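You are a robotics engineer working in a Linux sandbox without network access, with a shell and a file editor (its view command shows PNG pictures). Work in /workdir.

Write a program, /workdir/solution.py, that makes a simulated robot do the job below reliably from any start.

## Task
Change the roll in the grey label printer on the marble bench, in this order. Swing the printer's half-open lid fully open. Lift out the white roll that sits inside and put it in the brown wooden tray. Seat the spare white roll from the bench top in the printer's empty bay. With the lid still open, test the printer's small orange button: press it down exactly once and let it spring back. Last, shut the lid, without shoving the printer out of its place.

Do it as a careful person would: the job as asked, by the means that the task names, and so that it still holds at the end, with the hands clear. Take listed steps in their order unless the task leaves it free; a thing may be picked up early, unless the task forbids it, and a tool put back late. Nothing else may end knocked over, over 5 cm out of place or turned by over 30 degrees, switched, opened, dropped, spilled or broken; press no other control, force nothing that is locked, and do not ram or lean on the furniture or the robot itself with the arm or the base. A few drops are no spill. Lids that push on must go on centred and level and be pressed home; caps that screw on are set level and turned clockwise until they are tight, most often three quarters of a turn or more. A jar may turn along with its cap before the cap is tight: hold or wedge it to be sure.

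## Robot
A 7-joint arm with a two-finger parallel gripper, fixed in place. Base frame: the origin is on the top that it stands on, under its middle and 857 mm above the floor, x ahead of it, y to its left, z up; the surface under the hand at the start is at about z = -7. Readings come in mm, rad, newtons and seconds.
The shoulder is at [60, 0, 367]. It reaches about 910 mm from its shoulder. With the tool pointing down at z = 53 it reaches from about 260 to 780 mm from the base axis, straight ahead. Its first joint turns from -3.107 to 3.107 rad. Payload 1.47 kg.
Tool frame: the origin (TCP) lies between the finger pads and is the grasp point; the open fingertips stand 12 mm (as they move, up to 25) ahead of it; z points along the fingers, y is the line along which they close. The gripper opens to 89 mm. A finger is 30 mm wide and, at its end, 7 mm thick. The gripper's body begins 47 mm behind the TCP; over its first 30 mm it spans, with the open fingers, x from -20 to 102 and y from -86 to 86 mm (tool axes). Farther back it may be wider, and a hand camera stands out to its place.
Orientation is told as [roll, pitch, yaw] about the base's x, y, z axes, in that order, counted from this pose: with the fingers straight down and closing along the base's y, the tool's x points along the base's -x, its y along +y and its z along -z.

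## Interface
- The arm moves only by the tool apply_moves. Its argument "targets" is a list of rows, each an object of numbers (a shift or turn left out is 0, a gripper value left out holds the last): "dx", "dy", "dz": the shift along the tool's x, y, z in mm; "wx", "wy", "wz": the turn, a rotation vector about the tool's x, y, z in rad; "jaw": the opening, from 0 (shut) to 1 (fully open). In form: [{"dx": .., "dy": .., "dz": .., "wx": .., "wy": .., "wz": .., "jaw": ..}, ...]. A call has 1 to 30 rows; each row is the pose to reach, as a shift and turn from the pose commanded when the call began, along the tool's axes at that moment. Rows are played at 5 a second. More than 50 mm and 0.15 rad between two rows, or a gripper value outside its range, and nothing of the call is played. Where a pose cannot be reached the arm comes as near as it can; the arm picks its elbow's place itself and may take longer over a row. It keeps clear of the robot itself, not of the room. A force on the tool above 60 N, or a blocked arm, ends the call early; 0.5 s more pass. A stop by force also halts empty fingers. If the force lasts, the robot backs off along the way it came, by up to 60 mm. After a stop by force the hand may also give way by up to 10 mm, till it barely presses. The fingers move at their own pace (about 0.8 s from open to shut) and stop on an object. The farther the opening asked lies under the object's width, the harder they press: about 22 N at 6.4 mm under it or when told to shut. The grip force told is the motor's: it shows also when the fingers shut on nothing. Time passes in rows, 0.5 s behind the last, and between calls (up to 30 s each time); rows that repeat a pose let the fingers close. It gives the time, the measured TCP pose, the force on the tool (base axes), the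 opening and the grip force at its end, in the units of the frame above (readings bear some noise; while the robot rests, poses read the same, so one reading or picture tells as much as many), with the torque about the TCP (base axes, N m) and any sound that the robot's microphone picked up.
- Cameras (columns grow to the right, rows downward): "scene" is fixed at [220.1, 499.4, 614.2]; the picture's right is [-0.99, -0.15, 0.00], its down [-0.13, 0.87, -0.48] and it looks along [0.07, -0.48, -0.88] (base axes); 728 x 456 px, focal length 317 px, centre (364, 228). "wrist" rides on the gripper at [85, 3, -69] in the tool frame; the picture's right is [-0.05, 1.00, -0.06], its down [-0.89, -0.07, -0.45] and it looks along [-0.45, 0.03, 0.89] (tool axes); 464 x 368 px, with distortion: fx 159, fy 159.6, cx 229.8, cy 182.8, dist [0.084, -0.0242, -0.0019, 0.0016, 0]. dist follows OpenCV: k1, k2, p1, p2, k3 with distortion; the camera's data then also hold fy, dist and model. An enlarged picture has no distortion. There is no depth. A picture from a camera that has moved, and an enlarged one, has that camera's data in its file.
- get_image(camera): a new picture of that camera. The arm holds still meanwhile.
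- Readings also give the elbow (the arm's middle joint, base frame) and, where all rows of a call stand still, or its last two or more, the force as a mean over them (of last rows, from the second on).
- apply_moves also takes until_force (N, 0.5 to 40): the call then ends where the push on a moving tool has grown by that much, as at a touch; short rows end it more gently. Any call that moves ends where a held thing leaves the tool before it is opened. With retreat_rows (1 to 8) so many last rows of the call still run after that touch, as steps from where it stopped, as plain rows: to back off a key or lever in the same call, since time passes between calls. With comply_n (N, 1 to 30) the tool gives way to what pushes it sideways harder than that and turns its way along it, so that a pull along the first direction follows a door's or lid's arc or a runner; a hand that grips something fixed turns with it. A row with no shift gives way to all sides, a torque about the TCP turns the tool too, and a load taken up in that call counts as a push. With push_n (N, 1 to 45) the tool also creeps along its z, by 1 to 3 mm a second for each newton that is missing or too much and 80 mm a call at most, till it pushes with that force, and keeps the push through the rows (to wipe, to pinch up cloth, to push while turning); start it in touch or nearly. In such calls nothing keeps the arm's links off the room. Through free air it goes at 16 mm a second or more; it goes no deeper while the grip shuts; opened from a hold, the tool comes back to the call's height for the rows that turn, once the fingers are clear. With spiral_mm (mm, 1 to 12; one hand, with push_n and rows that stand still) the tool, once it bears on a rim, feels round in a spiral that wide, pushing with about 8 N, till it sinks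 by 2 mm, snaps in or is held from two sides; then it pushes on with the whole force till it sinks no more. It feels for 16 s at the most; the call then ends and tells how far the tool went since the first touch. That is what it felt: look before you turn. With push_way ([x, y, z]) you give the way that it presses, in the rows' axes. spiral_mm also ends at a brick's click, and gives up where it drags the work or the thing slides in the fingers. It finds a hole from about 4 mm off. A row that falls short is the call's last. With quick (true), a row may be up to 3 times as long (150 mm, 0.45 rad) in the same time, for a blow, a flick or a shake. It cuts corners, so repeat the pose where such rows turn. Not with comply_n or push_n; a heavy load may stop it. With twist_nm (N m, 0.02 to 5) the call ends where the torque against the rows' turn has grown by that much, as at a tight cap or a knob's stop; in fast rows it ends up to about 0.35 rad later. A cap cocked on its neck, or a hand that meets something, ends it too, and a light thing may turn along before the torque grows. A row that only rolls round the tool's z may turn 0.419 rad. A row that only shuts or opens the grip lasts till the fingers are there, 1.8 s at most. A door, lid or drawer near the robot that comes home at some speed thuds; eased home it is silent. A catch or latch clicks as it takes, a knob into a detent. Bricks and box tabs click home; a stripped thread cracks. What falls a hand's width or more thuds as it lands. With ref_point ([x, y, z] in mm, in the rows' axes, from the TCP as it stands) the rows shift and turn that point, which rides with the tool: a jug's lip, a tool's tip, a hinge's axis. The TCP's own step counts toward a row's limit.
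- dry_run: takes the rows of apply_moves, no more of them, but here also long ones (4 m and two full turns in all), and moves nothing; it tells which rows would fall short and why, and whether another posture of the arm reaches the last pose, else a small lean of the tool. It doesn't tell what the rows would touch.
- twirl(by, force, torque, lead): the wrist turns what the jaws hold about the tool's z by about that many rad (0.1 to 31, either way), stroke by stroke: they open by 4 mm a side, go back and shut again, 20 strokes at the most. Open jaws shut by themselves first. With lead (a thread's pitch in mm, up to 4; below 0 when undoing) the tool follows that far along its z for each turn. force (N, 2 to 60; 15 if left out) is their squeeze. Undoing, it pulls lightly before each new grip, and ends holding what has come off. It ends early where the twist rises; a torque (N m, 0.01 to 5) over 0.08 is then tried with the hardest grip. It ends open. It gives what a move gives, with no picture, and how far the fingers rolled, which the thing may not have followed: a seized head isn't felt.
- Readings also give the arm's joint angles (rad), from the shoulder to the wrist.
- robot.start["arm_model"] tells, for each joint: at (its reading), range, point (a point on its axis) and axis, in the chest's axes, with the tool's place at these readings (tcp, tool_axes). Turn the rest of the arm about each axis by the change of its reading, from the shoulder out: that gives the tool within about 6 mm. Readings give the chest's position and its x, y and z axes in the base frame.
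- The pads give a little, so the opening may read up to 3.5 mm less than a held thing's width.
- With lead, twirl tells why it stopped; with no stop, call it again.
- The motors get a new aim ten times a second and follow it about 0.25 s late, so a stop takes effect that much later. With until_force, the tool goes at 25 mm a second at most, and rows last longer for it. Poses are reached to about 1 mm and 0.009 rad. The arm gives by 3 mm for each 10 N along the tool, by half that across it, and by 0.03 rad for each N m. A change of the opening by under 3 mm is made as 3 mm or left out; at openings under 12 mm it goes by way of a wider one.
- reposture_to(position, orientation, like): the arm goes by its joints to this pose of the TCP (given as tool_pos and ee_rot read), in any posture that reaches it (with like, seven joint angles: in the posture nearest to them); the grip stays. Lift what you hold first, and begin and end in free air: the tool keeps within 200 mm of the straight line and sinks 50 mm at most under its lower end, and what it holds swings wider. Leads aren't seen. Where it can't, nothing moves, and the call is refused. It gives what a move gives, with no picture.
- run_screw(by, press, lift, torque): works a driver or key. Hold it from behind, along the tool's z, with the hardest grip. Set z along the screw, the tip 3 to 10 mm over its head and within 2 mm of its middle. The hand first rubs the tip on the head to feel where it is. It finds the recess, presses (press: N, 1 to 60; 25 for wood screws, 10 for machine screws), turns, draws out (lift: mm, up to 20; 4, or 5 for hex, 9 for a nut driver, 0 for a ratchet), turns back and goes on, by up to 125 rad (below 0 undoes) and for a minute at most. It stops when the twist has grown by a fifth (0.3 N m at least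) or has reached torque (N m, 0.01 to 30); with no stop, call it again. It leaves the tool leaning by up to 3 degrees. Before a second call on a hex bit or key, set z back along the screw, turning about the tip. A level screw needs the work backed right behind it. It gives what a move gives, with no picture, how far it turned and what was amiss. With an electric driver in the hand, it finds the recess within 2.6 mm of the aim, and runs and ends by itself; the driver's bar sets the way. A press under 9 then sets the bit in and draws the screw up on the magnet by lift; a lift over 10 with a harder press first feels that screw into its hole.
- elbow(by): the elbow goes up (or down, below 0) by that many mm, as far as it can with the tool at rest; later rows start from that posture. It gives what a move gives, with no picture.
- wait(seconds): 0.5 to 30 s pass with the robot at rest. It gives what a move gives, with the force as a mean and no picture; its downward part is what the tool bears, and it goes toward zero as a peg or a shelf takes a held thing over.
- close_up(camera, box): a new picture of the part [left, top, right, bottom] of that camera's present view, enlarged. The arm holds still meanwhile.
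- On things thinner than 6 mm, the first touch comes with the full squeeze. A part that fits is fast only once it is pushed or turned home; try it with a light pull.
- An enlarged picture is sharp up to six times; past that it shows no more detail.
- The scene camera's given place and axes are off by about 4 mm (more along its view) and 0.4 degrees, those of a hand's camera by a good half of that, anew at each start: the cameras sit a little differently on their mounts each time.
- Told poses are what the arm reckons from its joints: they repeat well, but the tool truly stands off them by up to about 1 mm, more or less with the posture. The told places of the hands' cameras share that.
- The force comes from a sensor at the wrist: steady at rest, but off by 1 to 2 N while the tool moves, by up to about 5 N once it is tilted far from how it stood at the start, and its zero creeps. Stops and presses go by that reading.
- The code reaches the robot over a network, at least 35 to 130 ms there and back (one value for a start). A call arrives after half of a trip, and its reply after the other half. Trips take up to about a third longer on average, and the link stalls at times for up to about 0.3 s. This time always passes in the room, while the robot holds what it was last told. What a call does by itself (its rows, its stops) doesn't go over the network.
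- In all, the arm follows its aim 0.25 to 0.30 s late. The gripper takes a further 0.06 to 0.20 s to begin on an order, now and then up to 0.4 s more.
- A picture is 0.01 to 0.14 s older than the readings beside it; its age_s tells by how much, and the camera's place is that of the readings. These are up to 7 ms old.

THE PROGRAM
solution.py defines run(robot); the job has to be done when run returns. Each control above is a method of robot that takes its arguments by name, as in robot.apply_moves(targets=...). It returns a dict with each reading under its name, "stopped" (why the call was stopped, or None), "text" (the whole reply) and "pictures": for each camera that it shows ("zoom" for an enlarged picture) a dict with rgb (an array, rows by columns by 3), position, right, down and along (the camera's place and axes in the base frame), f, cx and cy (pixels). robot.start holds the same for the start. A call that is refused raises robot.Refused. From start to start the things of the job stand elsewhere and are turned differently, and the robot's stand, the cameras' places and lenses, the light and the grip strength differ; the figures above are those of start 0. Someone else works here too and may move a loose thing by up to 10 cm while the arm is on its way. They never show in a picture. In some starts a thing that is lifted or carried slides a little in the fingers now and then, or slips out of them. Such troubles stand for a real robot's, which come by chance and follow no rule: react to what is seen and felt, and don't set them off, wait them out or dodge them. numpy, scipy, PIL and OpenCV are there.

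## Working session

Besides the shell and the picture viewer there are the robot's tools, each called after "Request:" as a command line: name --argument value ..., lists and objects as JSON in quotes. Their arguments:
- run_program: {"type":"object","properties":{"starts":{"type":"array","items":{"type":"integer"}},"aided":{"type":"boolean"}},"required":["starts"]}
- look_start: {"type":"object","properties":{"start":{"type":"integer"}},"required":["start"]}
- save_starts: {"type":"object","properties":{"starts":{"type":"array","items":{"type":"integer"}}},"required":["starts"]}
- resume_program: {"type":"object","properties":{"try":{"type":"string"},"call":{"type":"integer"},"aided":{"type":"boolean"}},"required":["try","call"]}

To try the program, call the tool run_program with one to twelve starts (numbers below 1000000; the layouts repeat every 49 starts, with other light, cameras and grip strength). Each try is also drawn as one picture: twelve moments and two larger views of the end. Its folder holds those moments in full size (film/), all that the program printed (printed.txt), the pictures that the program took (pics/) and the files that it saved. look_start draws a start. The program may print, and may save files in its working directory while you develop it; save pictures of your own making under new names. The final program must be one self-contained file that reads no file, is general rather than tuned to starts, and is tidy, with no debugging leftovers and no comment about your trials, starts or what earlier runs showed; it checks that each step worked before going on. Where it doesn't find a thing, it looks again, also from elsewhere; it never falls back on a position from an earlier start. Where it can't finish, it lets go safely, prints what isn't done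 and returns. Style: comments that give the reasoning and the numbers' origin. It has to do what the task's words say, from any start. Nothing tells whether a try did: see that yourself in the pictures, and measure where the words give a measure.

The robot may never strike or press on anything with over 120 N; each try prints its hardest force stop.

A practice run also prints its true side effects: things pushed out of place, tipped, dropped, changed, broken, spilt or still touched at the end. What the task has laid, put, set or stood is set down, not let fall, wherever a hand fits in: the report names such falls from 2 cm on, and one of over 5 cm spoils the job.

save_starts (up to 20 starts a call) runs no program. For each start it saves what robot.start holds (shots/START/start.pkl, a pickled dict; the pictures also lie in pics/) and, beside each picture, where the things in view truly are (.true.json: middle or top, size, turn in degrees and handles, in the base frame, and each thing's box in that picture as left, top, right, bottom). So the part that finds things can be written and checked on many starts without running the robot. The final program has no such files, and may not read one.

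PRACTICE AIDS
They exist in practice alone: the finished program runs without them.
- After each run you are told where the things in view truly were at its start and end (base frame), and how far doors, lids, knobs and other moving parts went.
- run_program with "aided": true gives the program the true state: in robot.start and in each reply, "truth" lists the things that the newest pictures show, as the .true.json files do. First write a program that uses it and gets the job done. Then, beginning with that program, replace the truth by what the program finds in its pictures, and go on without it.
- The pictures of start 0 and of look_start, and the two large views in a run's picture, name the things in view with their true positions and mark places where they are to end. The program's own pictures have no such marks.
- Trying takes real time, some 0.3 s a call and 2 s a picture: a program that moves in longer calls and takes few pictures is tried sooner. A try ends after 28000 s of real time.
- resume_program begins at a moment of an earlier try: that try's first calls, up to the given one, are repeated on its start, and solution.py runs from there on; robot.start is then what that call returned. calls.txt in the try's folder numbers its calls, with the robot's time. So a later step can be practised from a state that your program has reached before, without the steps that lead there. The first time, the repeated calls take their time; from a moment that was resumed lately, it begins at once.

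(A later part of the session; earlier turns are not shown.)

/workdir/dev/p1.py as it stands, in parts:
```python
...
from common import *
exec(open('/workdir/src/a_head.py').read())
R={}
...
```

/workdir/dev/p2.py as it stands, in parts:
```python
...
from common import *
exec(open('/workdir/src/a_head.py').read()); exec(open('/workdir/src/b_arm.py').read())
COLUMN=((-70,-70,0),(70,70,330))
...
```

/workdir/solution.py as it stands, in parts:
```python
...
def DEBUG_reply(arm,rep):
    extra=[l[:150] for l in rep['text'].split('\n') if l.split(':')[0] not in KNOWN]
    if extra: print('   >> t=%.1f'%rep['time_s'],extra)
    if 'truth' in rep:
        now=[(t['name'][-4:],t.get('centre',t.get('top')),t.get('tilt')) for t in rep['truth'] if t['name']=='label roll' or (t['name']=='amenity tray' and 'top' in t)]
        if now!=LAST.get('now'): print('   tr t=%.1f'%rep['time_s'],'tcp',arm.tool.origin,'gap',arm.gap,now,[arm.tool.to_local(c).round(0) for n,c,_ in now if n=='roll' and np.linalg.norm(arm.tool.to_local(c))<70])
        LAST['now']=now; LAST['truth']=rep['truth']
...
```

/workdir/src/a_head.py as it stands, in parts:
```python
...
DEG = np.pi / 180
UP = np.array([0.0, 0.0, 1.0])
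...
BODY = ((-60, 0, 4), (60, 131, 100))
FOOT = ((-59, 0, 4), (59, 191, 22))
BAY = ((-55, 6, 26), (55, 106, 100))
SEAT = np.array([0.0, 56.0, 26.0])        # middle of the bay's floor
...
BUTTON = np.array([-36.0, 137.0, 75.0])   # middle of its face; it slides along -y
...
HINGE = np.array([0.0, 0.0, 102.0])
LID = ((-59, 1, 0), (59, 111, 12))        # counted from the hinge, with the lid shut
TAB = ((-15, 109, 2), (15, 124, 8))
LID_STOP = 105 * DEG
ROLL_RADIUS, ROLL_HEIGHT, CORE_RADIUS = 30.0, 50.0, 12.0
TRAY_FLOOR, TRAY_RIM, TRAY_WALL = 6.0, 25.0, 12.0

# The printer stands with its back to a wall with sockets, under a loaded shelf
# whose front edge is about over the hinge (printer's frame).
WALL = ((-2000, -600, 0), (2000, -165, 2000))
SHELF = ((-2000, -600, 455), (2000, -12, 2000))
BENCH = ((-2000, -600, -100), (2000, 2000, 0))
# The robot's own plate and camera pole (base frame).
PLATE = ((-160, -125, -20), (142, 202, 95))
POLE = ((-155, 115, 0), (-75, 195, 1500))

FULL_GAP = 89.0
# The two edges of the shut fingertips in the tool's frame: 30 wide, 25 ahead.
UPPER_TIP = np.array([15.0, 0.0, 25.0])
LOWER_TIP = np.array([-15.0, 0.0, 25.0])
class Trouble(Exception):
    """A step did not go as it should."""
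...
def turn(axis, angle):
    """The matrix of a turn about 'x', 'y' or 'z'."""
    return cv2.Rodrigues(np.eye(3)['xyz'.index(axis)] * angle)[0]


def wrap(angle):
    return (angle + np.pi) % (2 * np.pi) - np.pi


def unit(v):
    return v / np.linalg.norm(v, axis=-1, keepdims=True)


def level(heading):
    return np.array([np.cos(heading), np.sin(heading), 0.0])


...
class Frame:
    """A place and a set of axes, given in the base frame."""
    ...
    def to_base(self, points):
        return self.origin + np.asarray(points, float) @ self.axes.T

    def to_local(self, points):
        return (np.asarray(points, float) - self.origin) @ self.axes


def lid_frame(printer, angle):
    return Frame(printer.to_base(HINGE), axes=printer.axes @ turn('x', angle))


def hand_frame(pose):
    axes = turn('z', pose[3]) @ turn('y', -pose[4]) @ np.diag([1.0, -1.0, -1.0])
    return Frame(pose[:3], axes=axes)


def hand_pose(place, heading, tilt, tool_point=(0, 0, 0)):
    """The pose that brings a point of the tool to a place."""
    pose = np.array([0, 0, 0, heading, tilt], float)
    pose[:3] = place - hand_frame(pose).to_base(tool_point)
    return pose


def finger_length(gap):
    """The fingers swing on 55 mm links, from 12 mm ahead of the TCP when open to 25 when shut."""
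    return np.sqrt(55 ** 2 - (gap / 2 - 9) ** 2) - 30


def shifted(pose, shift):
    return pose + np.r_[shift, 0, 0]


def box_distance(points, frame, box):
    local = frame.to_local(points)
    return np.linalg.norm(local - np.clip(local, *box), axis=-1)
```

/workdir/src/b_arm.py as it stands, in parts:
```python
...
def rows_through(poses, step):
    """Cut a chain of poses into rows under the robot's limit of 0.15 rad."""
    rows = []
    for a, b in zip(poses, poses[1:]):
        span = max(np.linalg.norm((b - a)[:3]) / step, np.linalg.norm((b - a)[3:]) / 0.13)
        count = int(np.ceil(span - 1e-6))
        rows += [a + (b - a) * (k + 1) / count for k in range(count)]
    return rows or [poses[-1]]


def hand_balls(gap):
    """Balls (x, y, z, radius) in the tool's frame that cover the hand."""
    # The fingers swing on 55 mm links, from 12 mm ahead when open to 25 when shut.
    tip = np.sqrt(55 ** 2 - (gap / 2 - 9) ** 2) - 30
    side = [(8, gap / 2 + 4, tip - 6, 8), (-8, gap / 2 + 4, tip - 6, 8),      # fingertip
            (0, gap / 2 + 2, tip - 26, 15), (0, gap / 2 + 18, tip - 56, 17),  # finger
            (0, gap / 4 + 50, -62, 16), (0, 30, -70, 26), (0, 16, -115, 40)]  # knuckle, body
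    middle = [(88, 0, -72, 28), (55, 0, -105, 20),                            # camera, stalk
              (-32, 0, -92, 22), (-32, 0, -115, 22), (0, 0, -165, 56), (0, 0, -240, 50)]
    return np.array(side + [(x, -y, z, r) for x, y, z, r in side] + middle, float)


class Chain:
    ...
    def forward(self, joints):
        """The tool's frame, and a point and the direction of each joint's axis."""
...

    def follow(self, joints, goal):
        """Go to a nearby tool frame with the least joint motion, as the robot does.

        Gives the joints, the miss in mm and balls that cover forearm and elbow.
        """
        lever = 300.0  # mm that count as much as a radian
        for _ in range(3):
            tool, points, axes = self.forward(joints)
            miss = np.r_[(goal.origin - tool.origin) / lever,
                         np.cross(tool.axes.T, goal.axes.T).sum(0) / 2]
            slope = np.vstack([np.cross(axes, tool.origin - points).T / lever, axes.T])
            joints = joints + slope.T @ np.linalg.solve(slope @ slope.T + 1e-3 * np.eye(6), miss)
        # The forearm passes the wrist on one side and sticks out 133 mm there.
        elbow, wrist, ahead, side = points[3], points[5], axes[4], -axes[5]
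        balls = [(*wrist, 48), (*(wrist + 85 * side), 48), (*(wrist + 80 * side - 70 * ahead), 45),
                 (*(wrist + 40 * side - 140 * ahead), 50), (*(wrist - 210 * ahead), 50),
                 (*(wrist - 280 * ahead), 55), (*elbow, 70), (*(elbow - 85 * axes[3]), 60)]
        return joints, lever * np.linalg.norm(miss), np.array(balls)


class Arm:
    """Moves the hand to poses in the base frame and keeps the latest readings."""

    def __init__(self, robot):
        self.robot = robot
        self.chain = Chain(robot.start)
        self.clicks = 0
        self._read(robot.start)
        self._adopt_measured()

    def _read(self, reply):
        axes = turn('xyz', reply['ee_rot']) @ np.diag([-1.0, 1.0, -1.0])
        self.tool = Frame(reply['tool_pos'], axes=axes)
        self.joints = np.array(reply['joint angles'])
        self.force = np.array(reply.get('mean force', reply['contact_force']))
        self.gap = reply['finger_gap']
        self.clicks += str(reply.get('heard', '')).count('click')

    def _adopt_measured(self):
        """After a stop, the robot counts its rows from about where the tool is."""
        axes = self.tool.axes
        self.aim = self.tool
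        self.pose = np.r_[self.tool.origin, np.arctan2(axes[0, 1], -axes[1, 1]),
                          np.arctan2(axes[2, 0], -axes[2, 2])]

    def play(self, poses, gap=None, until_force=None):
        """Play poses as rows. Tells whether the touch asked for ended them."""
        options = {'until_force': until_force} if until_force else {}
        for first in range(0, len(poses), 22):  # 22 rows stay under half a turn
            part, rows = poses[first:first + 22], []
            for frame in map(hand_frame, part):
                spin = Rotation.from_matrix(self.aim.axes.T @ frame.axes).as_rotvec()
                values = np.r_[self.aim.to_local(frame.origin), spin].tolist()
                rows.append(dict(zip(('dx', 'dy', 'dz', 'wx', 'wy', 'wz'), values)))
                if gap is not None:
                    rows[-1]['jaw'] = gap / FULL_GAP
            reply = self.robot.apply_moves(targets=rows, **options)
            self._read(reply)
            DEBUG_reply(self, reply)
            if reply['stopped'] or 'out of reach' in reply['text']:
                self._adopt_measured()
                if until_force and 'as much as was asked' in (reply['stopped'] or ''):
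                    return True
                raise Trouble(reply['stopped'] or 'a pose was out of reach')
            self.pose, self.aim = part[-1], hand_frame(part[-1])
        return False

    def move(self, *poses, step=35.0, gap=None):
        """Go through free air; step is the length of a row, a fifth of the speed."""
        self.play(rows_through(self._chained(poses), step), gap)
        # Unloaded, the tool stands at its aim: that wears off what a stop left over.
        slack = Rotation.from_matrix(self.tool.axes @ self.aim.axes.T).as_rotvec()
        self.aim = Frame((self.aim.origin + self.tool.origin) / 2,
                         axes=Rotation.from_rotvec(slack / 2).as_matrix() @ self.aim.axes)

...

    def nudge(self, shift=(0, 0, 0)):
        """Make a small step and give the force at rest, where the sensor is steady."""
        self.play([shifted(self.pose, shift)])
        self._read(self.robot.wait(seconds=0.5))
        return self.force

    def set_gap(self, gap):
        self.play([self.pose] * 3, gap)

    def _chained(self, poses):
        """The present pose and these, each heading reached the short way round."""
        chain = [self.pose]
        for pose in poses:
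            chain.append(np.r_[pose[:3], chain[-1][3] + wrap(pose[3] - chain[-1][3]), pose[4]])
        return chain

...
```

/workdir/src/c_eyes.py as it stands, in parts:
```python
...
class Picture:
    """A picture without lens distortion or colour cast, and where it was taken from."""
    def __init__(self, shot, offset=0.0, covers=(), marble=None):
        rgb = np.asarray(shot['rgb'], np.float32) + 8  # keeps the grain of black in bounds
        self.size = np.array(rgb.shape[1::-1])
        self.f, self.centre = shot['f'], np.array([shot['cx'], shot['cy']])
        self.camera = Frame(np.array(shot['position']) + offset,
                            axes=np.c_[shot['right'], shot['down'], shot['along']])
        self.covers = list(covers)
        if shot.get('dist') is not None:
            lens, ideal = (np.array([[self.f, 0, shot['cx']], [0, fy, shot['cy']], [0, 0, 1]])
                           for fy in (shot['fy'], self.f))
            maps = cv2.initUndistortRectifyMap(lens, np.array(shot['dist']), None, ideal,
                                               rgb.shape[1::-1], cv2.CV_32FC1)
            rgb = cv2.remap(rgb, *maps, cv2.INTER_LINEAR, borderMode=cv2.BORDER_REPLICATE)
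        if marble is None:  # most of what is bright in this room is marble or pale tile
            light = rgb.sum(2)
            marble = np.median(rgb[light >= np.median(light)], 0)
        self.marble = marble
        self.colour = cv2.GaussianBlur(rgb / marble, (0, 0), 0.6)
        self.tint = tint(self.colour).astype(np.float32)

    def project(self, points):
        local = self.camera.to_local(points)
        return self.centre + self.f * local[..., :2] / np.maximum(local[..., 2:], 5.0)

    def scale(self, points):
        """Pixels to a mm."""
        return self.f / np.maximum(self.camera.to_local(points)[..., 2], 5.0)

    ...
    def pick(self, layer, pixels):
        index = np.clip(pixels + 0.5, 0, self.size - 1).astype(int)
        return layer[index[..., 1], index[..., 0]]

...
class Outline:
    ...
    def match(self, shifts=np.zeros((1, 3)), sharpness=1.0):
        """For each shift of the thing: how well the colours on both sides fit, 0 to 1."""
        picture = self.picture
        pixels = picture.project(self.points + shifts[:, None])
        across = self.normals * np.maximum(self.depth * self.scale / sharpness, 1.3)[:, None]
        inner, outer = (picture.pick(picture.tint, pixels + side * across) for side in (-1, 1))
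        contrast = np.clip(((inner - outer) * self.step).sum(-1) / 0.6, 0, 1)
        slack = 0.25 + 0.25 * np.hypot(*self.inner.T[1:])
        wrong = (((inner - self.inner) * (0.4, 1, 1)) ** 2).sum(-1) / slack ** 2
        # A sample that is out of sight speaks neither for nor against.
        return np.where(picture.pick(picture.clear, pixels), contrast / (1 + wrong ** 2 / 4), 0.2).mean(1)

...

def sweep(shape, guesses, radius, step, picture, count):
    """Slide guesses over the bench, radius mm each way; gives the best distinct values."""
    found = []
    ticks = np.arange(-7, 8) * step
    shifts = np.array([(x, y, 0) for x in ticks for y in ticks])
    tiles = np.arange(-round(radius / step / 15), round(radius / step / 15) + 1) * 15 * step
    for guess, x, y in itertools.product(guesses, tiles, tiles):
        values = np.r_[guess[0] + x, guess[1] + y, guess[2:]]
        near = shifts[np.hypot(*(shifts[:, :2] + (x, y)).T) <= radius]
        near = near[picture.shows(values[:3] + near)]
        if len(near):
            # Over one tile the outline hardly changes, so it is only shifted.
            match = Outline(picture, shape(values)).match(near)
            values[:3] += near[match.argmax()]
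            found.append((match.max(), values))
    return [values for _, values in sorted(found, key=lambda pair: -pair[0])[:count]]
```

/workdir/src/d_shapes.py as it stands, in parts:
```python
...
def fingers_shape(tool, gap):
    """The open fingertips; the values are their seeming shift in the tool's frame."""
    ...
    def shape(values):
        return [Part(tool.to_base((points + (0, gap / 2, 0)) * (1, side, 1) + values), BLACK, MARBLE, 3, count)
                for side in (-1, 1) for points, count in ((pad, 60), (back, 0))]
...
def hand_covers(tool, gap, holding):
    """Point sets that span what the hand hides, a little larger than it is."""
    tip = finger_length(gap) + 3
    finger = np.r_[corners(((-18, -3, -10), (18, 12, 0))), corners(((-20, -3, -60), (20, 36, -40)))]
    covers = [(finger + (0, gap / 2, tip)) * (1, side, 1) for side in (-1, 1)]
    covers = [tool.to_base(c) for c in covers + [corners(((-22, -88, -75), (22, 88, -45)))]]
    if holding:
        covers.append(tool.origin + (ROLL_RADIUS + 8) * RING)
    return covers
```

View /workdir/pics/s1.png

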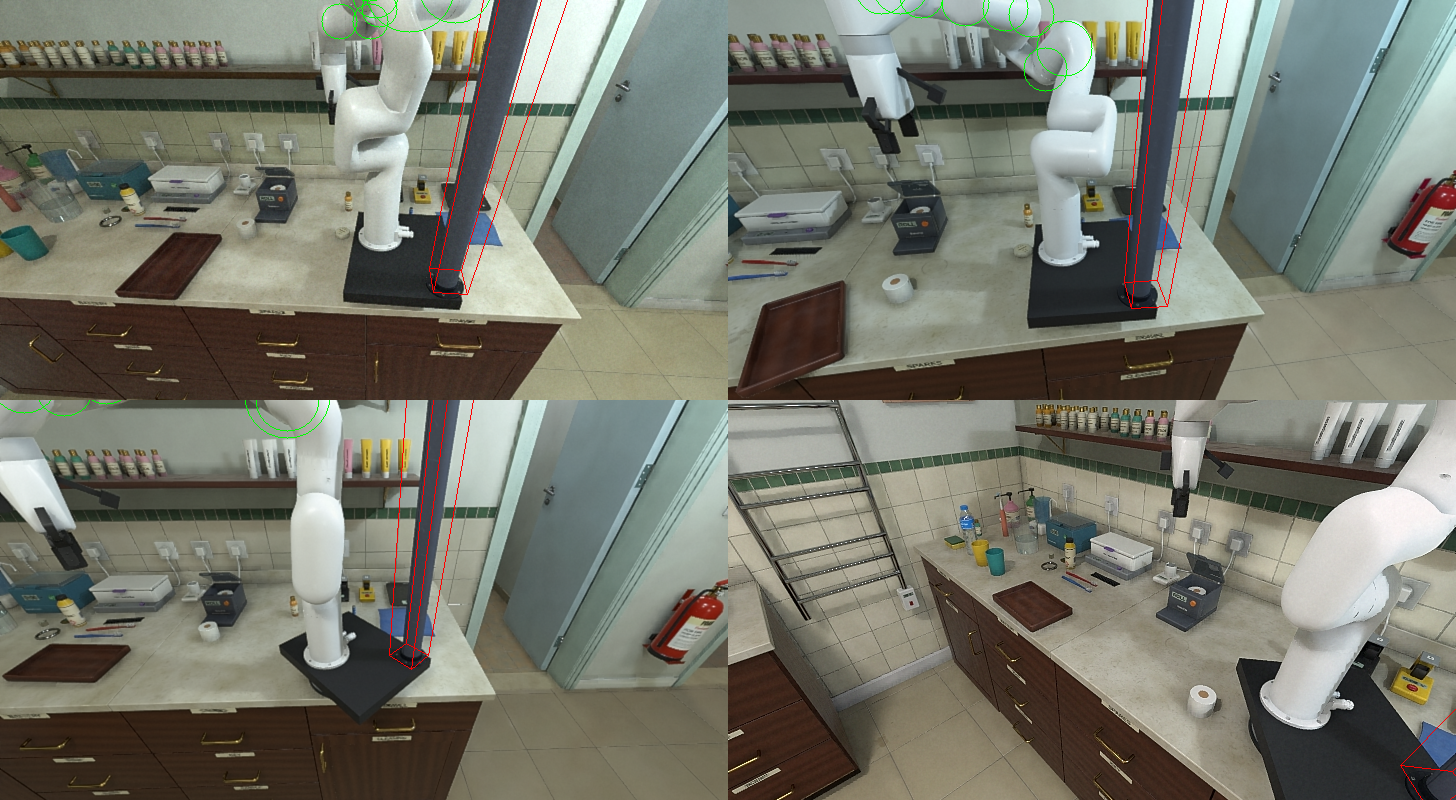

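```bash
cd /workdir && cp src/b_arm.py dev/b_arm_old.py && python3 - <<'EOF'
p='/workdir/src/a_head.py'; s=open(p).read()
s=s.replace("POLE = ((-155, 115, 0), (-75, 195, 1500))","POLE = ((-142, 128, 0), (-88, 182, 1500))\nCOLUMN = ((-65, -65, 0), (65, 65, 330))").replace("# The robot's own plate and camera pole","# The robot's own plate, camera pole and first link")
open(p,'w').write(s)
p='/workdir/src/b_arm.py'; s=open(p).read()
s=s.replace('''    # The fingers swing on 55 mm links, from 12 mm ahead when open to 25 when shut.
    tip = np.sqrt(55 ** 2 - (gap / 2 - 9) ** 2) - 30
''','''    tip = finger_length(gap)
''')
a=s.index("    def follow("); b=s.index("class Arm:")
s=s[:a]+'''    def follow(self, joints, goal, rounds=3):
        """Go to a nearby tool frame with the least joint motion, as the robot does.

        Gives the joints and their freedom: 0 at a singular posture or a miss.
        """
        lever = 300.0  # mm that count as much as a radian
        for _ in range(rounds):
            tool, points, axes = self.forward(joints)
            miss = np.r_[(goal.origin - tool.origin) / lever,
                         np.cross(tool.axes.T, goal.axes.T).sum(0) / 2]
            slope = np.vstack([np.cross(axes, tool.origin - points).T / lever, axes.T])
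            joints = joints + slope.T @ np.linalg.solve(slope @ slope.T + 1e-3 * np.eye(6), miss)
        return joints, np.linalg.svd(slope)[1][-1] * (lever * np.linalg.norm(miss) < 1.5)

    def links(self, joints):
        """Balls that cover elbow and forearm, which sticks out 133 mm beside the wrist."""
        _, points, axes = self.forward(joints)
        elbow, wrist, ahead, side = points[3], points[5], axes[4], -axes[5]
        return np.array([(*wrist, 48), (*(wrist + 85 * side), 48), (*(wrist + 80 * side - 70 * ahead), 45),
                         (*(wrist + 40 * side - 140 * ahead), 50), (*(wrist - 210 * ahead), 50),
                         (*(wrist - 280 * ahead), 55), (*elbow, 80)])

    def azimuth(self, place):
        return np.arctan2(place[1] - self.shoulder[1], place[0] - self.shoulder[0])

    def posture(self, pose, flipped):
        """Joints for a pose that heads to the right of the arm, with the elbow up.

        The usual wrist reaches farther; flipped, it can lean the hand close to the base.
        """
        seed = (0.5, 0.6, 0.0, 1.9, 2.1, -1.0, -0.7) if flipped else (0.8, 0.35, -0.55, 2.2, -1.3, 0.9, 2.3)
        return self.follow(seed + np.eye(7)[0] * self.azimuth(pose), hand_frame(pose), 12)[0]

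    def strain(self, joints, poses, solids, gap):
        """How near a way comes to solids, joint ends and singular postures.

        Gives that as a cost, infinite where the way can't be gone.
        """
        hand, least = hand_balls(gap), np.full(4, np.inf)
        for frame in map(hand_frame, rows_through(poses, 35.0)):
            joints, freedom = self.follow(joints, frame)
            room = [min((box_distance(balls[:, :3], *solid) - balls[:, 3]).min() for solid in solids)
                    for balls in (self.links(joints), np.c_[frame.to_base(hand[:, :3]), hand[:, 3]])]
            spare = np.minimum(joints - self.low, self.high - joints).min()
            least = np.minimum(least, [freedom, spare, *room])
            if (least < (0.1, 0.1, 12, 3)).any():
                return np.inf
        return np.maximum((0.25, 0.5, 50, 20) / least - 1, 0).sum()


'''+s[b:]
s=s.replace('''    rows = []
    for a, b in zip(poses, poses[1:]):
        span = max(np.linalg.norm((b - a)[:3]) / step, np.linalg.norm((b - a)[3:]) / 0.13)
        count = int(np.ceil(span - 1e-6))
        rows += [a + (b - a) * (k + 1) / count for k in range(count)]
''','''    rows = []
    for a, b in zip(poses, poses[1:]):
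        way = np.r_[(b - a)[:3], wrap((b - a)[3:])]
        count = int(np.ceil(max(np.linalg.norm(way[:3]) / step, np.linalg.norm(way[3:]) / 0.13) - 1e-6))
        rows += [a + way * (k + 1) / count for k in range(count)]
''')
s=s.replace("turn('xyz', reply['ee_rot']) @ np.diag([-1.0, 1.0, -1.0])","Rotation.from_euler('xyz', reply['ee_rot']).as_matrix() @ FINGERS_DOWN")
s=s.replace("self._chained(poses)","[self.pose, *poses]")
a=s.index("    def _chained(")
s=s[:a]+'''    def take_posture(self, pose, flipped=False):
        """Go to a pose by the joints, which also undoes the elbow's drift."""
        first, last = self.joints, self.chain.posture(pose, flipped)
        if np.abs(last - first).max() > 0.3:
            # Flipping the wrist swings the tool by 26 cm, more than one call allows.
            stages = (0.33, 0.67, 1.0) if first[5] * last[5] < 0 else (1.0,)
            for joints in (first + (last - first) * stage for stage in stages):
                tool = self.chain.forward(joints)[0]
                angles = Rotation.from_matrix(tool.axes @ FINGERS_DOWN).as_euler('xyz')
                reply = self.robot.reposture_to(position=tool.origin.tolist(), orientation=angles.tolist(),
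                                                like=joints.tolist())
                self._read(reply)
                self._adopt_measured()
                if reply['stopped']:
                    raise Trouble(reply['stopped'])
        self.move(pose)

'''
s=s.replace('''        self.play([shifted(self.pose, shift)])
        self._read(self.robot.wait(seconds=0.5))
        return self.force
''','''        self.play([shifted(self.pose, shift)])
        return self.rest()
''').replace('''    def nudge(self, shift=(0, 0, 0)):
        """Make a small step and give the force at rest, where the sensor is steady."""
''','''    def rest(self):
        """Let the arm settle and give the force, which is steady only at rest."""
        self._read(self.robot.wait(seconds=0.5))
        return self.force

    def nudge(self, shift):
        """Make a small step and give the force after it."""
''').replace("            DEBUG_reply(self, reply)\n","")
open(p,'w').write(s)
p='/workdir/src/a_head.py'; s=open(p).read()
s=s.replace("FULL_GAP = 89.0\n","FULL_GAP = 89.0\nFINGERS_DOWN = np.diag([-1.0, 1.0, -1.0])  # the tool's axes where ee_rot reads zero\n")
open(p,'w').write(s)
p='/workdir/src/c_eyes.py'; s=open(p).read()
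s=s.replace('''        # A sample that is out of sight speaks neither for nor against.
        return np.where(picture.pick(picture.clear, pixels), contrast / (1 + wrong ** 2 / 4), 0.2).mean(1)''','''        seen = picture.pick(picture.clear, pixels)  # hidden samples count only a little against
        return (seen * contrast / (1 + wrong ** 2 / 4)).sum(1) / np.where(seen, 1, 0.25).sum(1)''')
a=s.index("        if shot.get('dist') is not None:"); b=s.index("        if marble is None")
s=s[:a]+'''        lens, ideal = (np.array([[self.f, 0, shot['cx']], [0, fy, shot['cy']], [0, 0, 1]])
                       for fy in (shot.get('fy', self.f), self.f))
        self.raw_pixels = cv2.initUndistortRectifyMap(lens, np.array(shot.get('dist', [0.0] * 5)), None,
                                                      ideal, rgb.shape[1::-1], cv2.CV_32FC2)[0]
        rgb = cv2.remap(rgb, self.raw_pixels, None, cv2.INTER_LINEAR, borderMode=cv2.BORDER_REPLICATE)
'''+s[b:]
s=s.replace("def sweep(shape, guesses, radius, step, picture, count):","def sweep(shape, guesses, radius, step, picture):").replace("gives the best distinct values","gives likely values, best first").replace("key=lambda pair: -pair[0])[:count]]","key=lambda pair: -pair[0])]")
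open(p,'w').write(s)
EOF
cat > src/e_look.py <<'EOF'
# ---------------------------------------------------------------- finding things

# How a thing is looked for: its shape, the step of the search (about its edges'
# depth), how far a fit may move each value, and the least match that counts.
Kind = collections.namedtuple('Kind', 'shape step spread least')
PRINTER = Kind(printer_shape, 12, (20, 20, 3, 0.2, 0.2), 0.45)
TRAY = Kind(tray_shape, 15, (20, 20, 0, 0.2, 8, 6), 0.5)
STANDING_ROLL = Kind(standing_roll_shape, 6, (8, 8, 1), 0.55)


class Eyes:
    """Takes pictures and finds things in them."""

    def __init__(self, robot, arm):
        self.robot, self.arm = robot, arm
        self.mount_error = np.zeros(3)

    def _picture(self, camera, shot, marble=None):
        arm = self.arm
        offset = arm.tool.axes @ self.mount_error if camera == 'wrist' else 0.0
        return Picture(shot, offset, hand_covers(arm.tool, arm.gap, arm.holding), marble)

    def wide(self, camera):
        self.arm.rest()
        return self._picture(camera, self.robot.get_image(camera=camera)['pictures'][camera])

    def close_up(self, camera, wide, parts):
        """An enlarged picture of where the wide one shows these parts."""
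        points = np.vstack([part.points for part in parts])
        pixels = wide.pick(wide.raw_pixels, wide.project(points))
        margin = max(25 * wide.scale(points.mean(0)), 25)
        box = np.r_[np.maximum(pixels.min(0) - margin, 0), np.minimum(pixels.max(0) + margin, wide.size)]
        reply = self.robot.close_up(camera=camera, box=box.astype(int).tolist())
        return self._picture(camera, reply['pictures']['zoom'], wide.marble)

    def calibrate(self):
        """The wrist camera sits some mm off its told place; the fingertips show how."""
        wide = self.wide('wrist')
        shift, match = fit(fingers_shape(self.arm.tool, self.arm.gap), (0, 0, 0), (4, 4, 4), [wide], 7)
        if match > 0.4:
            self.mount_error -= shift

    def find(self, kind, camera, guesses, radius, plausible=lambda values: True):
        """Look for a thing within radius of the guesses; gives its values or None."""
        wide = self.wide(camera)
        likely = list(filter(plausible, sweep(kind.shape, guesses, radius, kind.step, wide)))[:16]
        fits = [fit(kind.shape, values, kind.spread, [wide], 1.6 * kind.step) for values in likely]
        checked = []
        for values, match in sorted(fits, key=lambda pair: -pair[1]):
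            if match < kind.least - 0.12 or len(checked) == 3:
                break
            if all(np.linalg.norm(values[:2] - other[:2]) > 40 for other in checked):
                checked.append(values)
                close = self.close_up(camera, wide, kind.shape(values))
                values, match = fit(kind.shape, values, kind.spread, [close], kind.step)
                if match >= kind.least and plausible(values):
                    return values
        return None

EOF
cat > src/f_job.py <<'EOF'
# ---------------------------------------------------------------- the job

# Rolls are gripped with the hand leaning by 33 degrees: less, and the camera meets
# the open lid; much more, and the gripper's body meets the bay's front wall.
GRIP_TILT = 33 * DEG
# The knuckles reach the bay's rim with the TCP 6 mm over the roll's top.
GRIP_HEIGHT = ROLL_HEIGHT / 2 + 8
BAY_GAP, BENCH_GAP = 70.0, 84.0
TRAVEL_HEIGHT = 190.0   # a carried roll then clears the printer by 3 cm
HOVER = 45.0            # the last look is taken this far over a grip
DRIFT = 130.0           # how far from its last place a thing is looked for first
OPEN_ANGLES = np.arange(30, 106, 15) * DEG


def grip_pose(middle, heading):
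    return hand_pose(middle + UP * GRIP_HEIGHT - 5 * level(heading), heading, GRIP_TILT)


class Job:
    """The steps. Each starts by looking how things stand, so it can be tried again."""

    def __init__(self, robot):
        self.arm = Arm(robot)
        self.eyes = Eyes(robot, self.arm)
        self.room = self.printer = self.lid = self.tray = self.old = self.spare = None

    # ---- places

    def at(self, place, tilt, tool_point=(0, 0, 0)):
        """The pose that faces the printer with a point of the tool at a place in its frame."""
        return hand_pose(self.printer.to_base(place), self.printer.yaw - np.pi / 2, tilt, tool_point)

    def on_lid(self, angle, place, tilt, tool_point):
        """The same for a place on the lid, with the lid at this angle."""
        return self.at(HINGE + turn('x', angle) @ place, tilt, tool_point)

    def front(self):
        """All ways start here, where the wrist camera sees the printer's top and front."""
        return self.at((-10, 225, TRAVEL_HEIGHT), 48 * DEG)

    def over(self, pose):
        return np.r_[pose[:2], max(pose[2], self.printer.origin[2] + TRAVEL_HEIGHT), pose[3:]]

    def solids(self):
        return ([(Frame(), box) for box in (PLATE, POLE, COLUMN)]
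                + [(self.room, box) for box in (WALL, SHELF, BENCH)]
                + [(self.printer, box) for box in (BODY, FOOT)]
                + [(lid_frame(self.printer, self.lid), box) for box in (LID, TAB)])

    def in_bay(self, middle):
        return box_distance(middle, self.printer, BAY) == 0

    def in_tray(self, middle):
        return self.tray is not None and bool(
            (np.abs(Frame(self.tray[:3], self.tray[3]).to_local(middle)[:2]) < self.tray[4:] - TRAY_WALL).all())

    # ---- ways

    def go_front(self):
        """Draw back from wherever the hand is, and go to the front pose."""
        arm = self.arm
        if np.linalg.norm((arm.pose - self.front())[:3]) > 25:
            # A leaning hand may be under the lid; a steep one may be in the bay.
            back = shifted(arm.pose, -40 * arm.tool.axes[:, 2] * (arm.pose[4] > 40 * DEG))
            arm.move(back, self.over(back), step=20)
        arm.move(self.front(), gap=None if arm.holding else FULL_GAP)
        arm.take_posture(self.front())

    def go_over(self, choices):
        """Go from the front to over the best of the (penalty, grip pose) pairs; gives that pose."""
        self.go_front()
        arm, best = self.arm, (np.inf, None, False)
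        for flipped in (False, True):
            joints = arm.chain.posture(arm.pose, True) if flipped else arm.joints
            for penalty, pose in sorted(choices, key=lambda pair: pair[0]):
                cost = penalty + 1.5 * flipped
                if cost < best[0]:
                    cost += arm.chain.strain(joints, [arm.pose, self.over(pose), pose], self.solids(), BENCH_GAP)
                    best = min(best, (cost, pose, flipped), key=lambda entry: entry[0])
        _, pose, flipped = best
        if pose is None:
            raise Trouble('the hand cannot get there')
        arm.take_posture(arm.pose, flipped)
        arm.move(self.over(pose), shifted(pose, UP * HOVER))
        return pose

    # ---- looking

    def keep_printer(self, values):
        self.printer, self.lid = Frame(values[:3], values[3]), values[4]

    def find_printer(self):
        arm = self.arm
        guesses = [(0, 0, BENCH_HEIGHT, yaw, 45 * DEG) for yaw in np.arange(0, 360, 15) * DEG]
        for camera in ('scene', 'wrist'):
            # With its back to the wall, the printer has the robot on its front side.
            values = self.eyes.find(PRINTER, camera, guesses, 850, lambda v: v[:3] @ level(v[3] + np.pi / 2) < -150)
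            if values is not None:
                break
        else:
            arm.move(np.r_[turn('z', 0.4) @ arm.pose[:3], arm.pose[3:] + (0.4, 0)])
            raise Trouble('the printer is not in sight')
        self.keep_printer(values)
        self.room = self.printer
        # Swing out from the shelf before the hand spins round; joint 7 eases off its end.
        gate = self.printer.to_base((60, 230, 350))
        swing = wrap(arm.chain.azimuth(gate) - arm.chain.azimuth(arm.pose)) + 0.5 * np.sign(arm.joints[6])
        arm.move(np.r_[gate, arm.pose[3] + swing, 0], gap=FULL_GAP)
        arm.take_posture(self.front())
        self.eyes.calibrate()
        self.check_printer()
        self.room = self.printer

    def check_printer(self, angles=OPEN_ANGLES):
        """Measure the printer's place and its lid's angle from the front."""
        self.go_front()
        guesses = [(*self.printer.origin, self.printer.yaw + off, angle)
                   for off in (0, -0.3, 0.3) for angle in angles]
        for camera in ('wrist', 'scene'):
            values = self.eyes.find(PRINTER, camera, guesses, DRIFT)
            if values is not None:
                self.keep_printer(values)
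                if camera == 'wrist':
                    return
        raise Trouble('the printer is not where it was')

    def find_tray(self):
        guesses = [(0, 0, self.printer.origin[2], yaw, *TRAY_HALF) for yaw in np.arange(0, 180, 15) * DEG]
        for camera in ('scene', 'wrist'):
            self.tray = self.eyes.find(TRAY, camera, guesses, 1000)
            if self.tray is not None:
                return
        raise Trouble('the tray is not in sight')

    def roll_in_bay(self):
        """Look into the bay from right over it; gives the middle of the roll there or None."""
        seated = self.printer.to_base(SEAT + UP * ROLL_HEIGHT / 2)
        hover = shifted(grip_pose(seated, self.printer.yaw - np.pi / 2), UP * HOVER)
        self.arm.move(self.over(hover), gap=BAY_GAP)
        self.arm.move(hover, step=20)
        return self.eyes.find(STANDING_ROLL, 'wrist', [seated], 35)

    # ---- handling rolls

    def grip(self, middle, heading):
        arm, pose = self.arm, grip_pose(middle, heading)
        arm.move(shifted(pose, UP * 28), step=15)
        if arm.feel(pose, force=4) and arm.pose[2] > pose[2] + 5:
            raise Trouble('the fingers met something on their way down to the roll')
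        arm.set_gap(0)
        if not arm.holding:
            arm.set_gap(BAY_GAP)
            raise Trouble('the fingers missed the roll')

    def set_down(self, pose, gap):
        """Lower the roll until it stands, and let go."""
        arm = self.arm
        arm.move(shifted(pose, UP * 25), step=12)
        if not arm.feel(shifted(pose, -UP * 10), force=3):
            raise Trouble('the roll found no floor')
        arm.set_gap(gap)
        arm.move(shifted(pose, UP * HOVER), step=12)

    # ---- the steps

    def open_lid(self):
        """Lift the lid from below with the shut fingertips and swing it to its stop."""
        arm, tilt = self.arm, 56 * DEG  # flat enough for the camera to stay clear of the lid
        below = self.lid - 10 * DEG
        arm.move(self.on_lid(below, (0, 190, 0), tilt, UPPER_TIP), gap=0)
        arm.move(self.on_lid(below, (0, 102, 0), tilt, UPPER_TIP), step=15)
        arm.move(*[self.on_lid(angle, (0, 102, 0), tilt, UPPER_TIP)
                   for angle in np.linspace(below, LID_STOP - 2.5 * DEG, 14)], step=10)
        way, before = lid_frame(self.printer, LID_STOP).axes[:, 2], arm.rest()
        for _ in range(4):
            if (before - arm.nudge(1.4 * way)) @ way > 1.2:
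                break
        self.check_printer()
        if self.lid < LID_STOP - 3 * DEG:
            raise Trouble('the lid is not fully open')

    def remove_roll(self):
        arm = self.arm
        self.old = self.roll_in_bay()
        if self.old is None:
            raise Trouble('no roll in the bay')
        self.grip(self.old, arm.pose[3])
        self.go_front()
        self.find_tray()
        for _ in range(3):
            tray, azimuth = Frame(self.tray[:3], self.tray[3]), arm.chain.azimuth(self.tray)
            leeway = self.tray[4:] - TRAY_WALL - ROLL_RADIUS - 15
            choices = []
            for pull in (0, 35, 90):
                spot = np.r_[np.clip(-pull * level(azimuth - tray.yaw)[:2], -leeway, leeway), TRAY_FLOOR + ROLL_HEIGHT / 2]
                choices += [(pull / 200, grip_pose(tray.to_base(spot), azimuth - off * DEG)) for off in (40, 20, 60, 0, 80)]
            pose = self.go_over(choices)
            seen = self.eyes.find(TRAY, 'wrist', [self.tray + (0, 0, 0, off, 0, 0) for off in (0, -0.3, 0.3)], DRIFT)
            if seen is None:
                raise Trouble('the tray is not where it was')
            moved, self.tray = np.linalg.norm((seen - self.tray)[:2]), seen
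            if moved < 25:
                pose = shifted(pose, seen[:3] - tray.origin)
                break
        self.set_down(pose, BENCH_GAP)
        self.old = self.eyes.find(STANDING_ROLL, 'wrist', [pose[:3] - UP * GRIP_HEIGHT], 35)
        if self.old is None or not self.in_tray(self.old):
            raise Trouble('the old roll does not stand in the tray')

    def seat_spare(self):
        arm = self.arm
        self.go_front()
        def loose(v):
            x, y, _ = self.printer.to_local(v[:3])
            return not self.in_tray(v[:3]) and (abs(x) > 85 or y > 131)
        for camera in ('scene', 'wrist'):
            self.spare = self.eyes.find(STANDING_ROLL, camera, [(0, 0, self.printer.origin[2] + ROLL_HEIGHT / 2)], 850, loose)
            if self.spare is not None:
                break
        else:
            raise Trouble('the spare roll is not in sight')
        for _ in range(3):
            azimuth = arm.chain.azimuth(self.spare)
            pose = self.go_over([(abs(off - 60) / 300, grip_pose(self.spare, azimuth - off * DEG)) for off in range(-20, 141, 20)])
            seen = self.eyes.find(STANDING_ROLL, 'wrist', [self.spare], DRIFT, loose)
            if seen is None:
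                raise Trouble('the spare roll is not where it was')
            moved, self.spare = np.linalg.norm(seen - self.spare), seen
            if moved < 25:
                break
        arm.set_gap(BENCH_GAP)
        self.grip(self.spare, pose[3])
        self.check_printer()
        seated = self.printer.to_base(SEAT + UP * ROLL_HEIGHT / 2)
        pose = grip_pose(seated, self.printer.yaw - np.pi / 2)
        arm.move(self.over(pose))
        self.set_down(pose, BAY_GAP)
        if self.eyes.find(STANDING_ROLL, 'wrist', [seated], 35) is None:
            raise Trouble('the spare roll does not sit in the bay')

    def press_button(self):
        arm = self.arm
        self.check_printer()
        way = unit(np.array([0, -1, -0.6]))
        def tip(depth):
            return self.at(BUTTON + UP + way * depth, 45 * DEG, UPPER_TIP)
        arm.move(tip(-60), gap=0)
        arm.move(tip(-6), step=10)
        before, clicks = arm.rest(), arm.clicks
        for _ in range(10):
            arm.nudge(self.printer.axes @ way * 1.3)
            if arm.clicks > clicks:
                break
        arm.move(tip(-30), step=10)
        if arm.clicks == clicks:
            raise Trouble('the button did not click')

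    def shut_lid(self):
        arm = self.arm
        self.check_printer()
        if self.lid > 72 * DEG:
            path = [((-35, 235), 54), ((-76, 199), 54), ((-34, 214), 54), ((-8, 210), 44), ((22, 205), 36), ((50, 196), 33)]
            poses = [self.at((0, *place), tilt * DEG, LOWER_TIP) for place, tilt in path]
            arm.move(self.at((0, 100, 260), 54 * DEG, LOWER_TIP), poses[0], gap=0)
            if arm.feel(*poses[1:], force=5, step=5):
                raise Trouble('the lid jammed')
            arm.move(shifted(arm.pose, UP * 35), step=15)
            self.check_printer()
            if self.lid > 72 * DEG:
                raise Trouble('the lid did not come forward')
        def tip(angle, radius=100):
            return self.on_lid(angle, (0, radius, 12), GRIP_TILT, LOWER_TIP)
        above = self.lid + 8 * DEG
        arm.move(self.at((0, 150, 270), GRIP_TILT, LOWER_TIP), tip(above, 150), gap=0)
        arm.move(tip(above), step=15)
        if arm.feel(*map(tip, np.linspace(above, 6 * DEG, 10)), force=5, step=5):
            raise Trouble('something holds the lid up')
        before, clicks = arm.rest(), arm.clicks
        for _ in range(16):
            push = (arm.nudge(-1.6 * UP) - before)[2]
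            if push > (8 if arm.clicks > clicks else 40):
                break
        self.check_printer([0.0])
        if arm.clicks == clicks:
            raise Trouble('the lid did not latch')


def run(robot):
    job = Job(robot)
    try:
        for step in (job.find_printer, job.open_lid, job.remove_roll, job.seat_spare, job.press_button, job.shut_lid):
            step()
    except (Trouble, robot.Refused) as trouble:
        print('TROUBLE', step.__name__, trouble)
        job.eyes.wide('wrist'); job.eyes.wide('scene'); robot.wait(seconds=3); job.eyes.wide('scene')
        job.go_front(); job.eyes.wide('wrist'); job.eyes.wide('scene')
EOF
python3 - <<'EOF'
p='/workdir/src/a_head.py'; s=open(p).read()
s=s.replace("TRAY_FLOOR, TRAY_RIM, TRAY_WALL = 6.0, 25.0, 12.0\n","TRAY_FLOOR, TRAY_RIM, TRAY_WALL = 6.0, 25.0, 12.0\nTRAY_HALF = (128.0, 85.0)                 # a first guess, as trays differ by some percent\nBENCH_HEIGHT = -5.0                       # likewise: the robot stands on the bench, give or take\n")
open(p,'w').write(s)
p='/workdir/src/b_arm.py'; s=open(p).read()
s=s.replace("        self.clicks = 0\n","        self.clicks, self.gap_asked = 0, FULL_GAP\n").replace('''        options = {'until_force': until_force} if until_force else {}
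''','''        options = {'until_force': until_force} if until_force else {}
        self.gap_asked = self.gap_asked if gap is None else gap
''').replace('''    def _adopt_measured(self):''','''    @property
    def holding(self):
        return self.gap_asked == 0 and ROLL_HEIGHT - 6 < self.gap < 2 * ROLL_RADIUS + 5

    def _adopt_measured(self):''')
open(p,'w').write(s)
EOF
cat > src/z_debug.py <<'EOF'


# ---- debug only
np.set_printoptions(precision=1, suppress=True, linewidth=200)
import json, time
KNOWN=('time_s','tool_pos','ee_rot','contact_force','wrist_torque','finger_gap','finger_force','joint angles','elbow','chest position','chest axes','mean force',"joints allow a turn about the tool's z of")
D={'truth':[],'t':0}
def LOG(*a): print('%5.1f'%D['t'],*a,file=open('log.txt','a'))
def _tp():
    l=[t for t in D['truth'] if t['name']=='label printer lid']
    return (Frame(np.array(l[0]['pivot'])-HINGE,np.arctan2(l[0]['axis'][1],l[0]['axis'][0])),l[0]['now']) if l else (None,None)
_read=Arm._read
def read(self,rep):
    _read(self,rep); D['t']=rep['time_s']
    extra=[l[:110] for l in rep['text'].split('\n') if l.split(':')[0] not in KNOWN and 'as much as was asked' not in l]
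    if extra and rep['time_s']>0: LOG('   >>',extra)
    if 'truth' in rep:
        D['truth']=rep['truth']
        now=[(t['name'][-4:],t.get('centre',t.get('top')),t.get('tilt')) for t in rep['truth'] if t['name']=='label roll' or (t['name']=='amenity tray' and 'top' in t)]
        now=[(n,'held',(self.tool.to_local(c)/2).round()*2) if n=='roll' and self.holding and np.linalg.norm(self.tool.to_local(c))<70 else (n,(np.array(c)/4).round()*4,t) for n,c,t in now]
        if str(now)!=D.get('now'): LOG('   tr',' '.join('%s %s %s;'%x for x in now),'gap',self.gap)
        D['now']=str(now)
Arm._read=read
_nudge=Arm.nudge
def nudge(self,shift):
    f=_nudge(self,shift); P,l=_tp(); LOG('   nudge',P.axes.T@f if P else f,P.to_local(self.tool.origin) if P else '',l,[t['now'] for t in D['truth'] if t['name']=='print button']); return f
Arm.nudge=nudge
_feel=Arm.feel
def feel(self,*p,**k):
    r=_feel(self,*p,**k); LOG('   feel',r,self.tool.origin-p[-1][:3],self.force,_tp()[1]); return r
Arm.feel=feel
_tpo=Arm.take_posture
def tpo(self,pose,flipped=False):
    q=self.joints; _tpo(self,pose,flipped)
    if abs(q-self.joints).max()>.2: LOG('   posture',flipped,q,self.joints,self.chain.posture(pose,flipped))
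Arm.take_posture=tpo
_pic=Eyes._picture
def pic(self,camera,shot,marble=None):
    a=self.arm; print(json.dumps(dict(cam=camera,tool=a.tool.origin.tolist(),axes=a.tool.axes.tolist(),gap=a.gap,holding=bool(a.holding),off=self.mount_error.tolist(),truth=D['truth'],tag=D.get('tag'))),file=open('meta.jsonl','a'))
    return _pic(self,camera,shot,marble)
Eyes._picture=pic
_fit=fit
def fit(*a):
    r=_fit(*a); D['m']=r[1]; return r
_find=Eyes.find
def find(self,kind,camera,*a,**k):
    D['tag']=kind.shape.__name__; t=time.time(); v=_find(self,kind,camera,*a,**k); t=time.time()-t; err=''
    if D['truth']: self.arm.rest()
    if v is not None and D['truth']:
        if kind is PRINTER:
            P,l=_tp(); err=np.r_[P.to_local(v[:3]),wrap(v[3]-P.yaw)/DEG,v[4]/DEG-l,l] if P else ''
        elif kind is TRAY: err=[(v[:3]-x['top'])[:2] for x in D['truth'] if x['name']=='amenity tray' and 'top' in x]
        else: err=min([v[:3]-x['centre'] for x in D['truth'] if x['name']=='label roll'] or [np.ones(3)*999],key=np.linalg.norm)
    LOG('find',D['tag'][:-6],camera,v,'m %.2f'%D.get('m',0),'err',err,'%.0fs'%t); return v
Eyes.find=find
for _n in ('open_lid','remove_roll','seat_spare','press_button','shut_lid'):
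    def _w(f=getattr(Job,_n),n=_n):
        def g(self): LOG('STEP',n,self.eyes.mount_error if n=='open_lid' else ''); return f(self)
        g.__name__=n; return g
    setattr(Job,_n,_w())
EOF
cat > build.sh <<'EOF'
#!/bin/bash
cd /workdir/src; python3 - "$@" <<'PY'
import sys
fs=['a_head','b_arm','c_eyes','d_shapes','e_look','f_job']+(['z_debug'] if len(sys.argv)>1 else [])
open('/workdir/solution.py','w').write('\n\n\n'.join(open(f+'.py').read().strip('\n') for f in fs)+'\n')
PY
python3 -c "exec(open('/workdir/solution.py').read())"
EOF
chmod +x build.sh; bash build.sh debug; wc solution.py
```

```text
  981  5489 46769 solution.py
```

Request:
run_program --starts '[32,19]' --aided true

```text
start 32: the program ran to its end; ended at 94 s after 80 calls; force stops 0; side effects: label roll is still touched; picture: runs/009_start32/film.png
truly, at the start (base frame, mm): label printer lid middle [485.0, -341.0, 147.0], turned to 52.6 degrees (shut 0.0, open 105.0); label roll middle [483.0, -315.0, 47.0], turned -174.0 degrees; amenity tray top [760.0, 69.0, 2.0], turned -54.0 degrees; label roll middle [238.0, -141.0, 21.0], turned 134.0 degrees; print button middle [439.0, -241.0, 71.0], slid to -0.0 (shut 0.0, open 3.0); hand cream tube middle [115.0, -482.0, 528.0], turned -178.0 degrees; toothpaste tube middle [184.0, -478.0, 528.0], turned -162.0 degrees; toothpaste tube middle [256.0, -470.0, 528.0], turned -173.0 degrees; hand cream tube middle [-21.0, -497.0, 528.0], turned 170.0 degrees; hand cream tube middle [123.0, -544.0, 528.0], turned -157.0 degrees; toothpaste tube middle [194.0, -538.0, 528.0], turned -173.0 degrees; toothpaste tube middle [321.0, -462.0, 528.0], turned 167.0 degrees; toothpaste tube middle [260.0, -527.0, 528.0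], turned -171.0 degrees; sun cream tube middle [-88.0, -507.0, 528.0], turned -175.0 degrees; toothpaste tube middle [331.0, -524.0, 528.0], turned 174.0 degrees; mini shampoo bottle middle [151.0, -321.0, 40.0], turned 117.0 degrees
truly, at the end (base frame, mm): label printer lid middle [491.0, -391.0, 151.0], turned to 104.5 degrees (shut 0.0, open 105.0); label roll middle [458.0, -162.0, 157.0], turned -174.0 degrees; amenity tray top [760.0, 69.0, 2.0], turned -54.0 degrees; label roll middle [238.0, -141.0, 21.0], turned 134.0 degrees; label printer bay top [483.0, -315.0, 22.0], turned -174.0 degrees; print button middle [439.0, -241.0, 71.0], slid to -0.0 (shut 0.0, open 3.0); label printer middle [479.0, -275.0, 46.0], turned -174.0 degrees; wrapped jasmine soap middle [188.0, -228.0, 5.0], turned 4.0 degrees; mini shampoo bottle middle [151.0, -321.0, 40.0], turned 117.0 degrees; toothbrush charger middle [688.0, -402.0, 26.0], turned -174.0 degrees; label printer plug middle [518.0, -561.0, 166.0], turned -174.0 degrees; amenity tray middle [760.0, 69.0, 9.0], turned -54.0 degrees; spares drawer middle [340.0, -2.0, -184.0], slid to 0.0 (shut 0.0, open 336.0); toothbrush middle [841.0, -150.0, 4.0], turned -176.0 degrees; steriliser box start button middle [831.0, -278.0, 30.0], slid to -0.0 (shut 0.0, open 3.0); toothbrush charger plug middle [677.0, -544.0, 166.0], turned -174.0 degrees
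truly, parts that move: label printer lid turns from 0 (shut) to 105 (open) degrees: 52.6 at the start, 52.6 to 104.5 on the way, 104.5 at the end; print button slides from 0 (shut) to 3 (open) mm: -0 at the start, -0 to -0 on the way, -0 at the end; spares drawer slides from 0 (shut) to 336 (open) mm: 0 at the start, 0 to 0 on the way, 0 at the end; steriliser box start button slides from 0 (shut) to 3 (open) mm: -0 at the start, -0 to -0 on the way, -0 at the end; battery drawer slides from 0 (shut) to 336 (open) mm: 0 at the start, 0 to 0 on the way, 0 at the end; steriliser box lid turns from 0 (shut) to 105 (open) degrees: -0 at the start, -0 to -0 on the way, -0 at the end
TROUBLE remove_roll the tray is not where it was

start 19: the program ran to its end; ended at 107 s after 88 calls; force stops 0; side effects: none; picture: runs/009_start19/film.png
truly, at the start (base frame, mm): label printer lid middle [617.0, 144.0, 137.0], turned to 42.3 degrees (shut 0.0, open 105.0); label roll middle [604.0, 156.0, 43.0], turned -133.0 degrees; amenity tray top [487.0, 558.0, -2.0], turned -139.0 degrees; label roll middle [189.0, 205.0, 17.0], turned 150.0 degrees; toothpaste tube middle [579.0, -60.0, 527.0], turned -152.0 degrees; toothpaste tube middle [487.0, -163.0, 527.0], turned -120.0 degrees; toothpaste tube middle [627.0, -101.0, 527.0], turned -145.0 degrees; toothpaste tube middle [533.0, -202.0, 527.0], turned -132.0 degrees; hand cream tube middle [437.0, -212.0, 527.0], turned -136.0 degrees; hand cream tube middle [484.0, -253.0, 527.0], turned -115.0 degrees; label printer plug middle [792.0, -5.0, 162.0], turned -133.0 degrees; mini shampoo bottle middle [338.0, -104.0, 35.0], turned 154.0 degrees; label printer middle [574.0, 183.0, 42.0],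 turned -133.0 degrees; mini lotion bottle middle [823.0, 210.0, 515.0], turned -157.0 degrees; label printer cord middle [728.0, 65.0, 39.0]; wrapped jasmine soap middle [251.0, -37.0, 1.0], turned -119.0 degrees
truly, at the end (base frame, mm): label printer lid middle [660.0, 104.0, 148.0], turned to 105.0 degrees (shut 0.0, open 105.0); label roll middle [489.0, 561.0, 23.0], turned -77.0 degrees; label roll middle [189.0, 205.0, 17.0], turned 150.0 degrees; label printer bay top [604.0, 156.0, 18.0], turned -133.0 degrees; print button middle [522.0, 183.0, 67.0], slid to -0.0 (shut 0.0, open 3.0); label printer middle [575.0, 183.0, 42.0], turned -133.0 degrees; amenity tray middle [487.0, 558.0, 5.0], turned -139.0 degrees; toothbrush charger middle [816.0, 226.0, 23.0], turned -133.0 degrees; label printer plug middle [792.0, -5.0, 162.0], turned -133.0 degrees; spares drawer middle [290.0, 298.0, -187.0], slid to 0.0 (shut 0.0, open 336.0); wrapped jasmine soap middle [251.0, -37.0, 1.0], turned -119.0 degrees; mini shampoo bottle middle [338.0, -104.0, 35.0], turned 154.0 degrees; steriliser box start button middle [841.0, 413.0, 27.0], slid to -0.0 (shut 0.0, open 3.0); toothbrush charger plug middle [901.0, 112.0, 162.0], turned -133.0 degrees
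truly, parts that move: label printer lid turns from 0 (shut) to 105 (open) degrees: 42.3 at the start, 42.3 to 105 on the way, 105 at the end; print button slides from 0 (shut) to 3 (open) mm: -0 at the start, -0 to -0 on the way, -0 at the end; spares drawer slides from 0 (shut) to 336 (open) mm: 0 at the start, 0 to 0 on the way, 0 at the end; steriliser box start button slides from 0 (shut) to 3 (open) mm: -0 at the start, -0 to -0 on the way, -0 at the end; battery drawer slides from 0 (shut) to 336 (open) mm: 0 at the start, 0 to 0 on the way, 0 at the end
TROUBLE seat_spare the hand cannot get there
```

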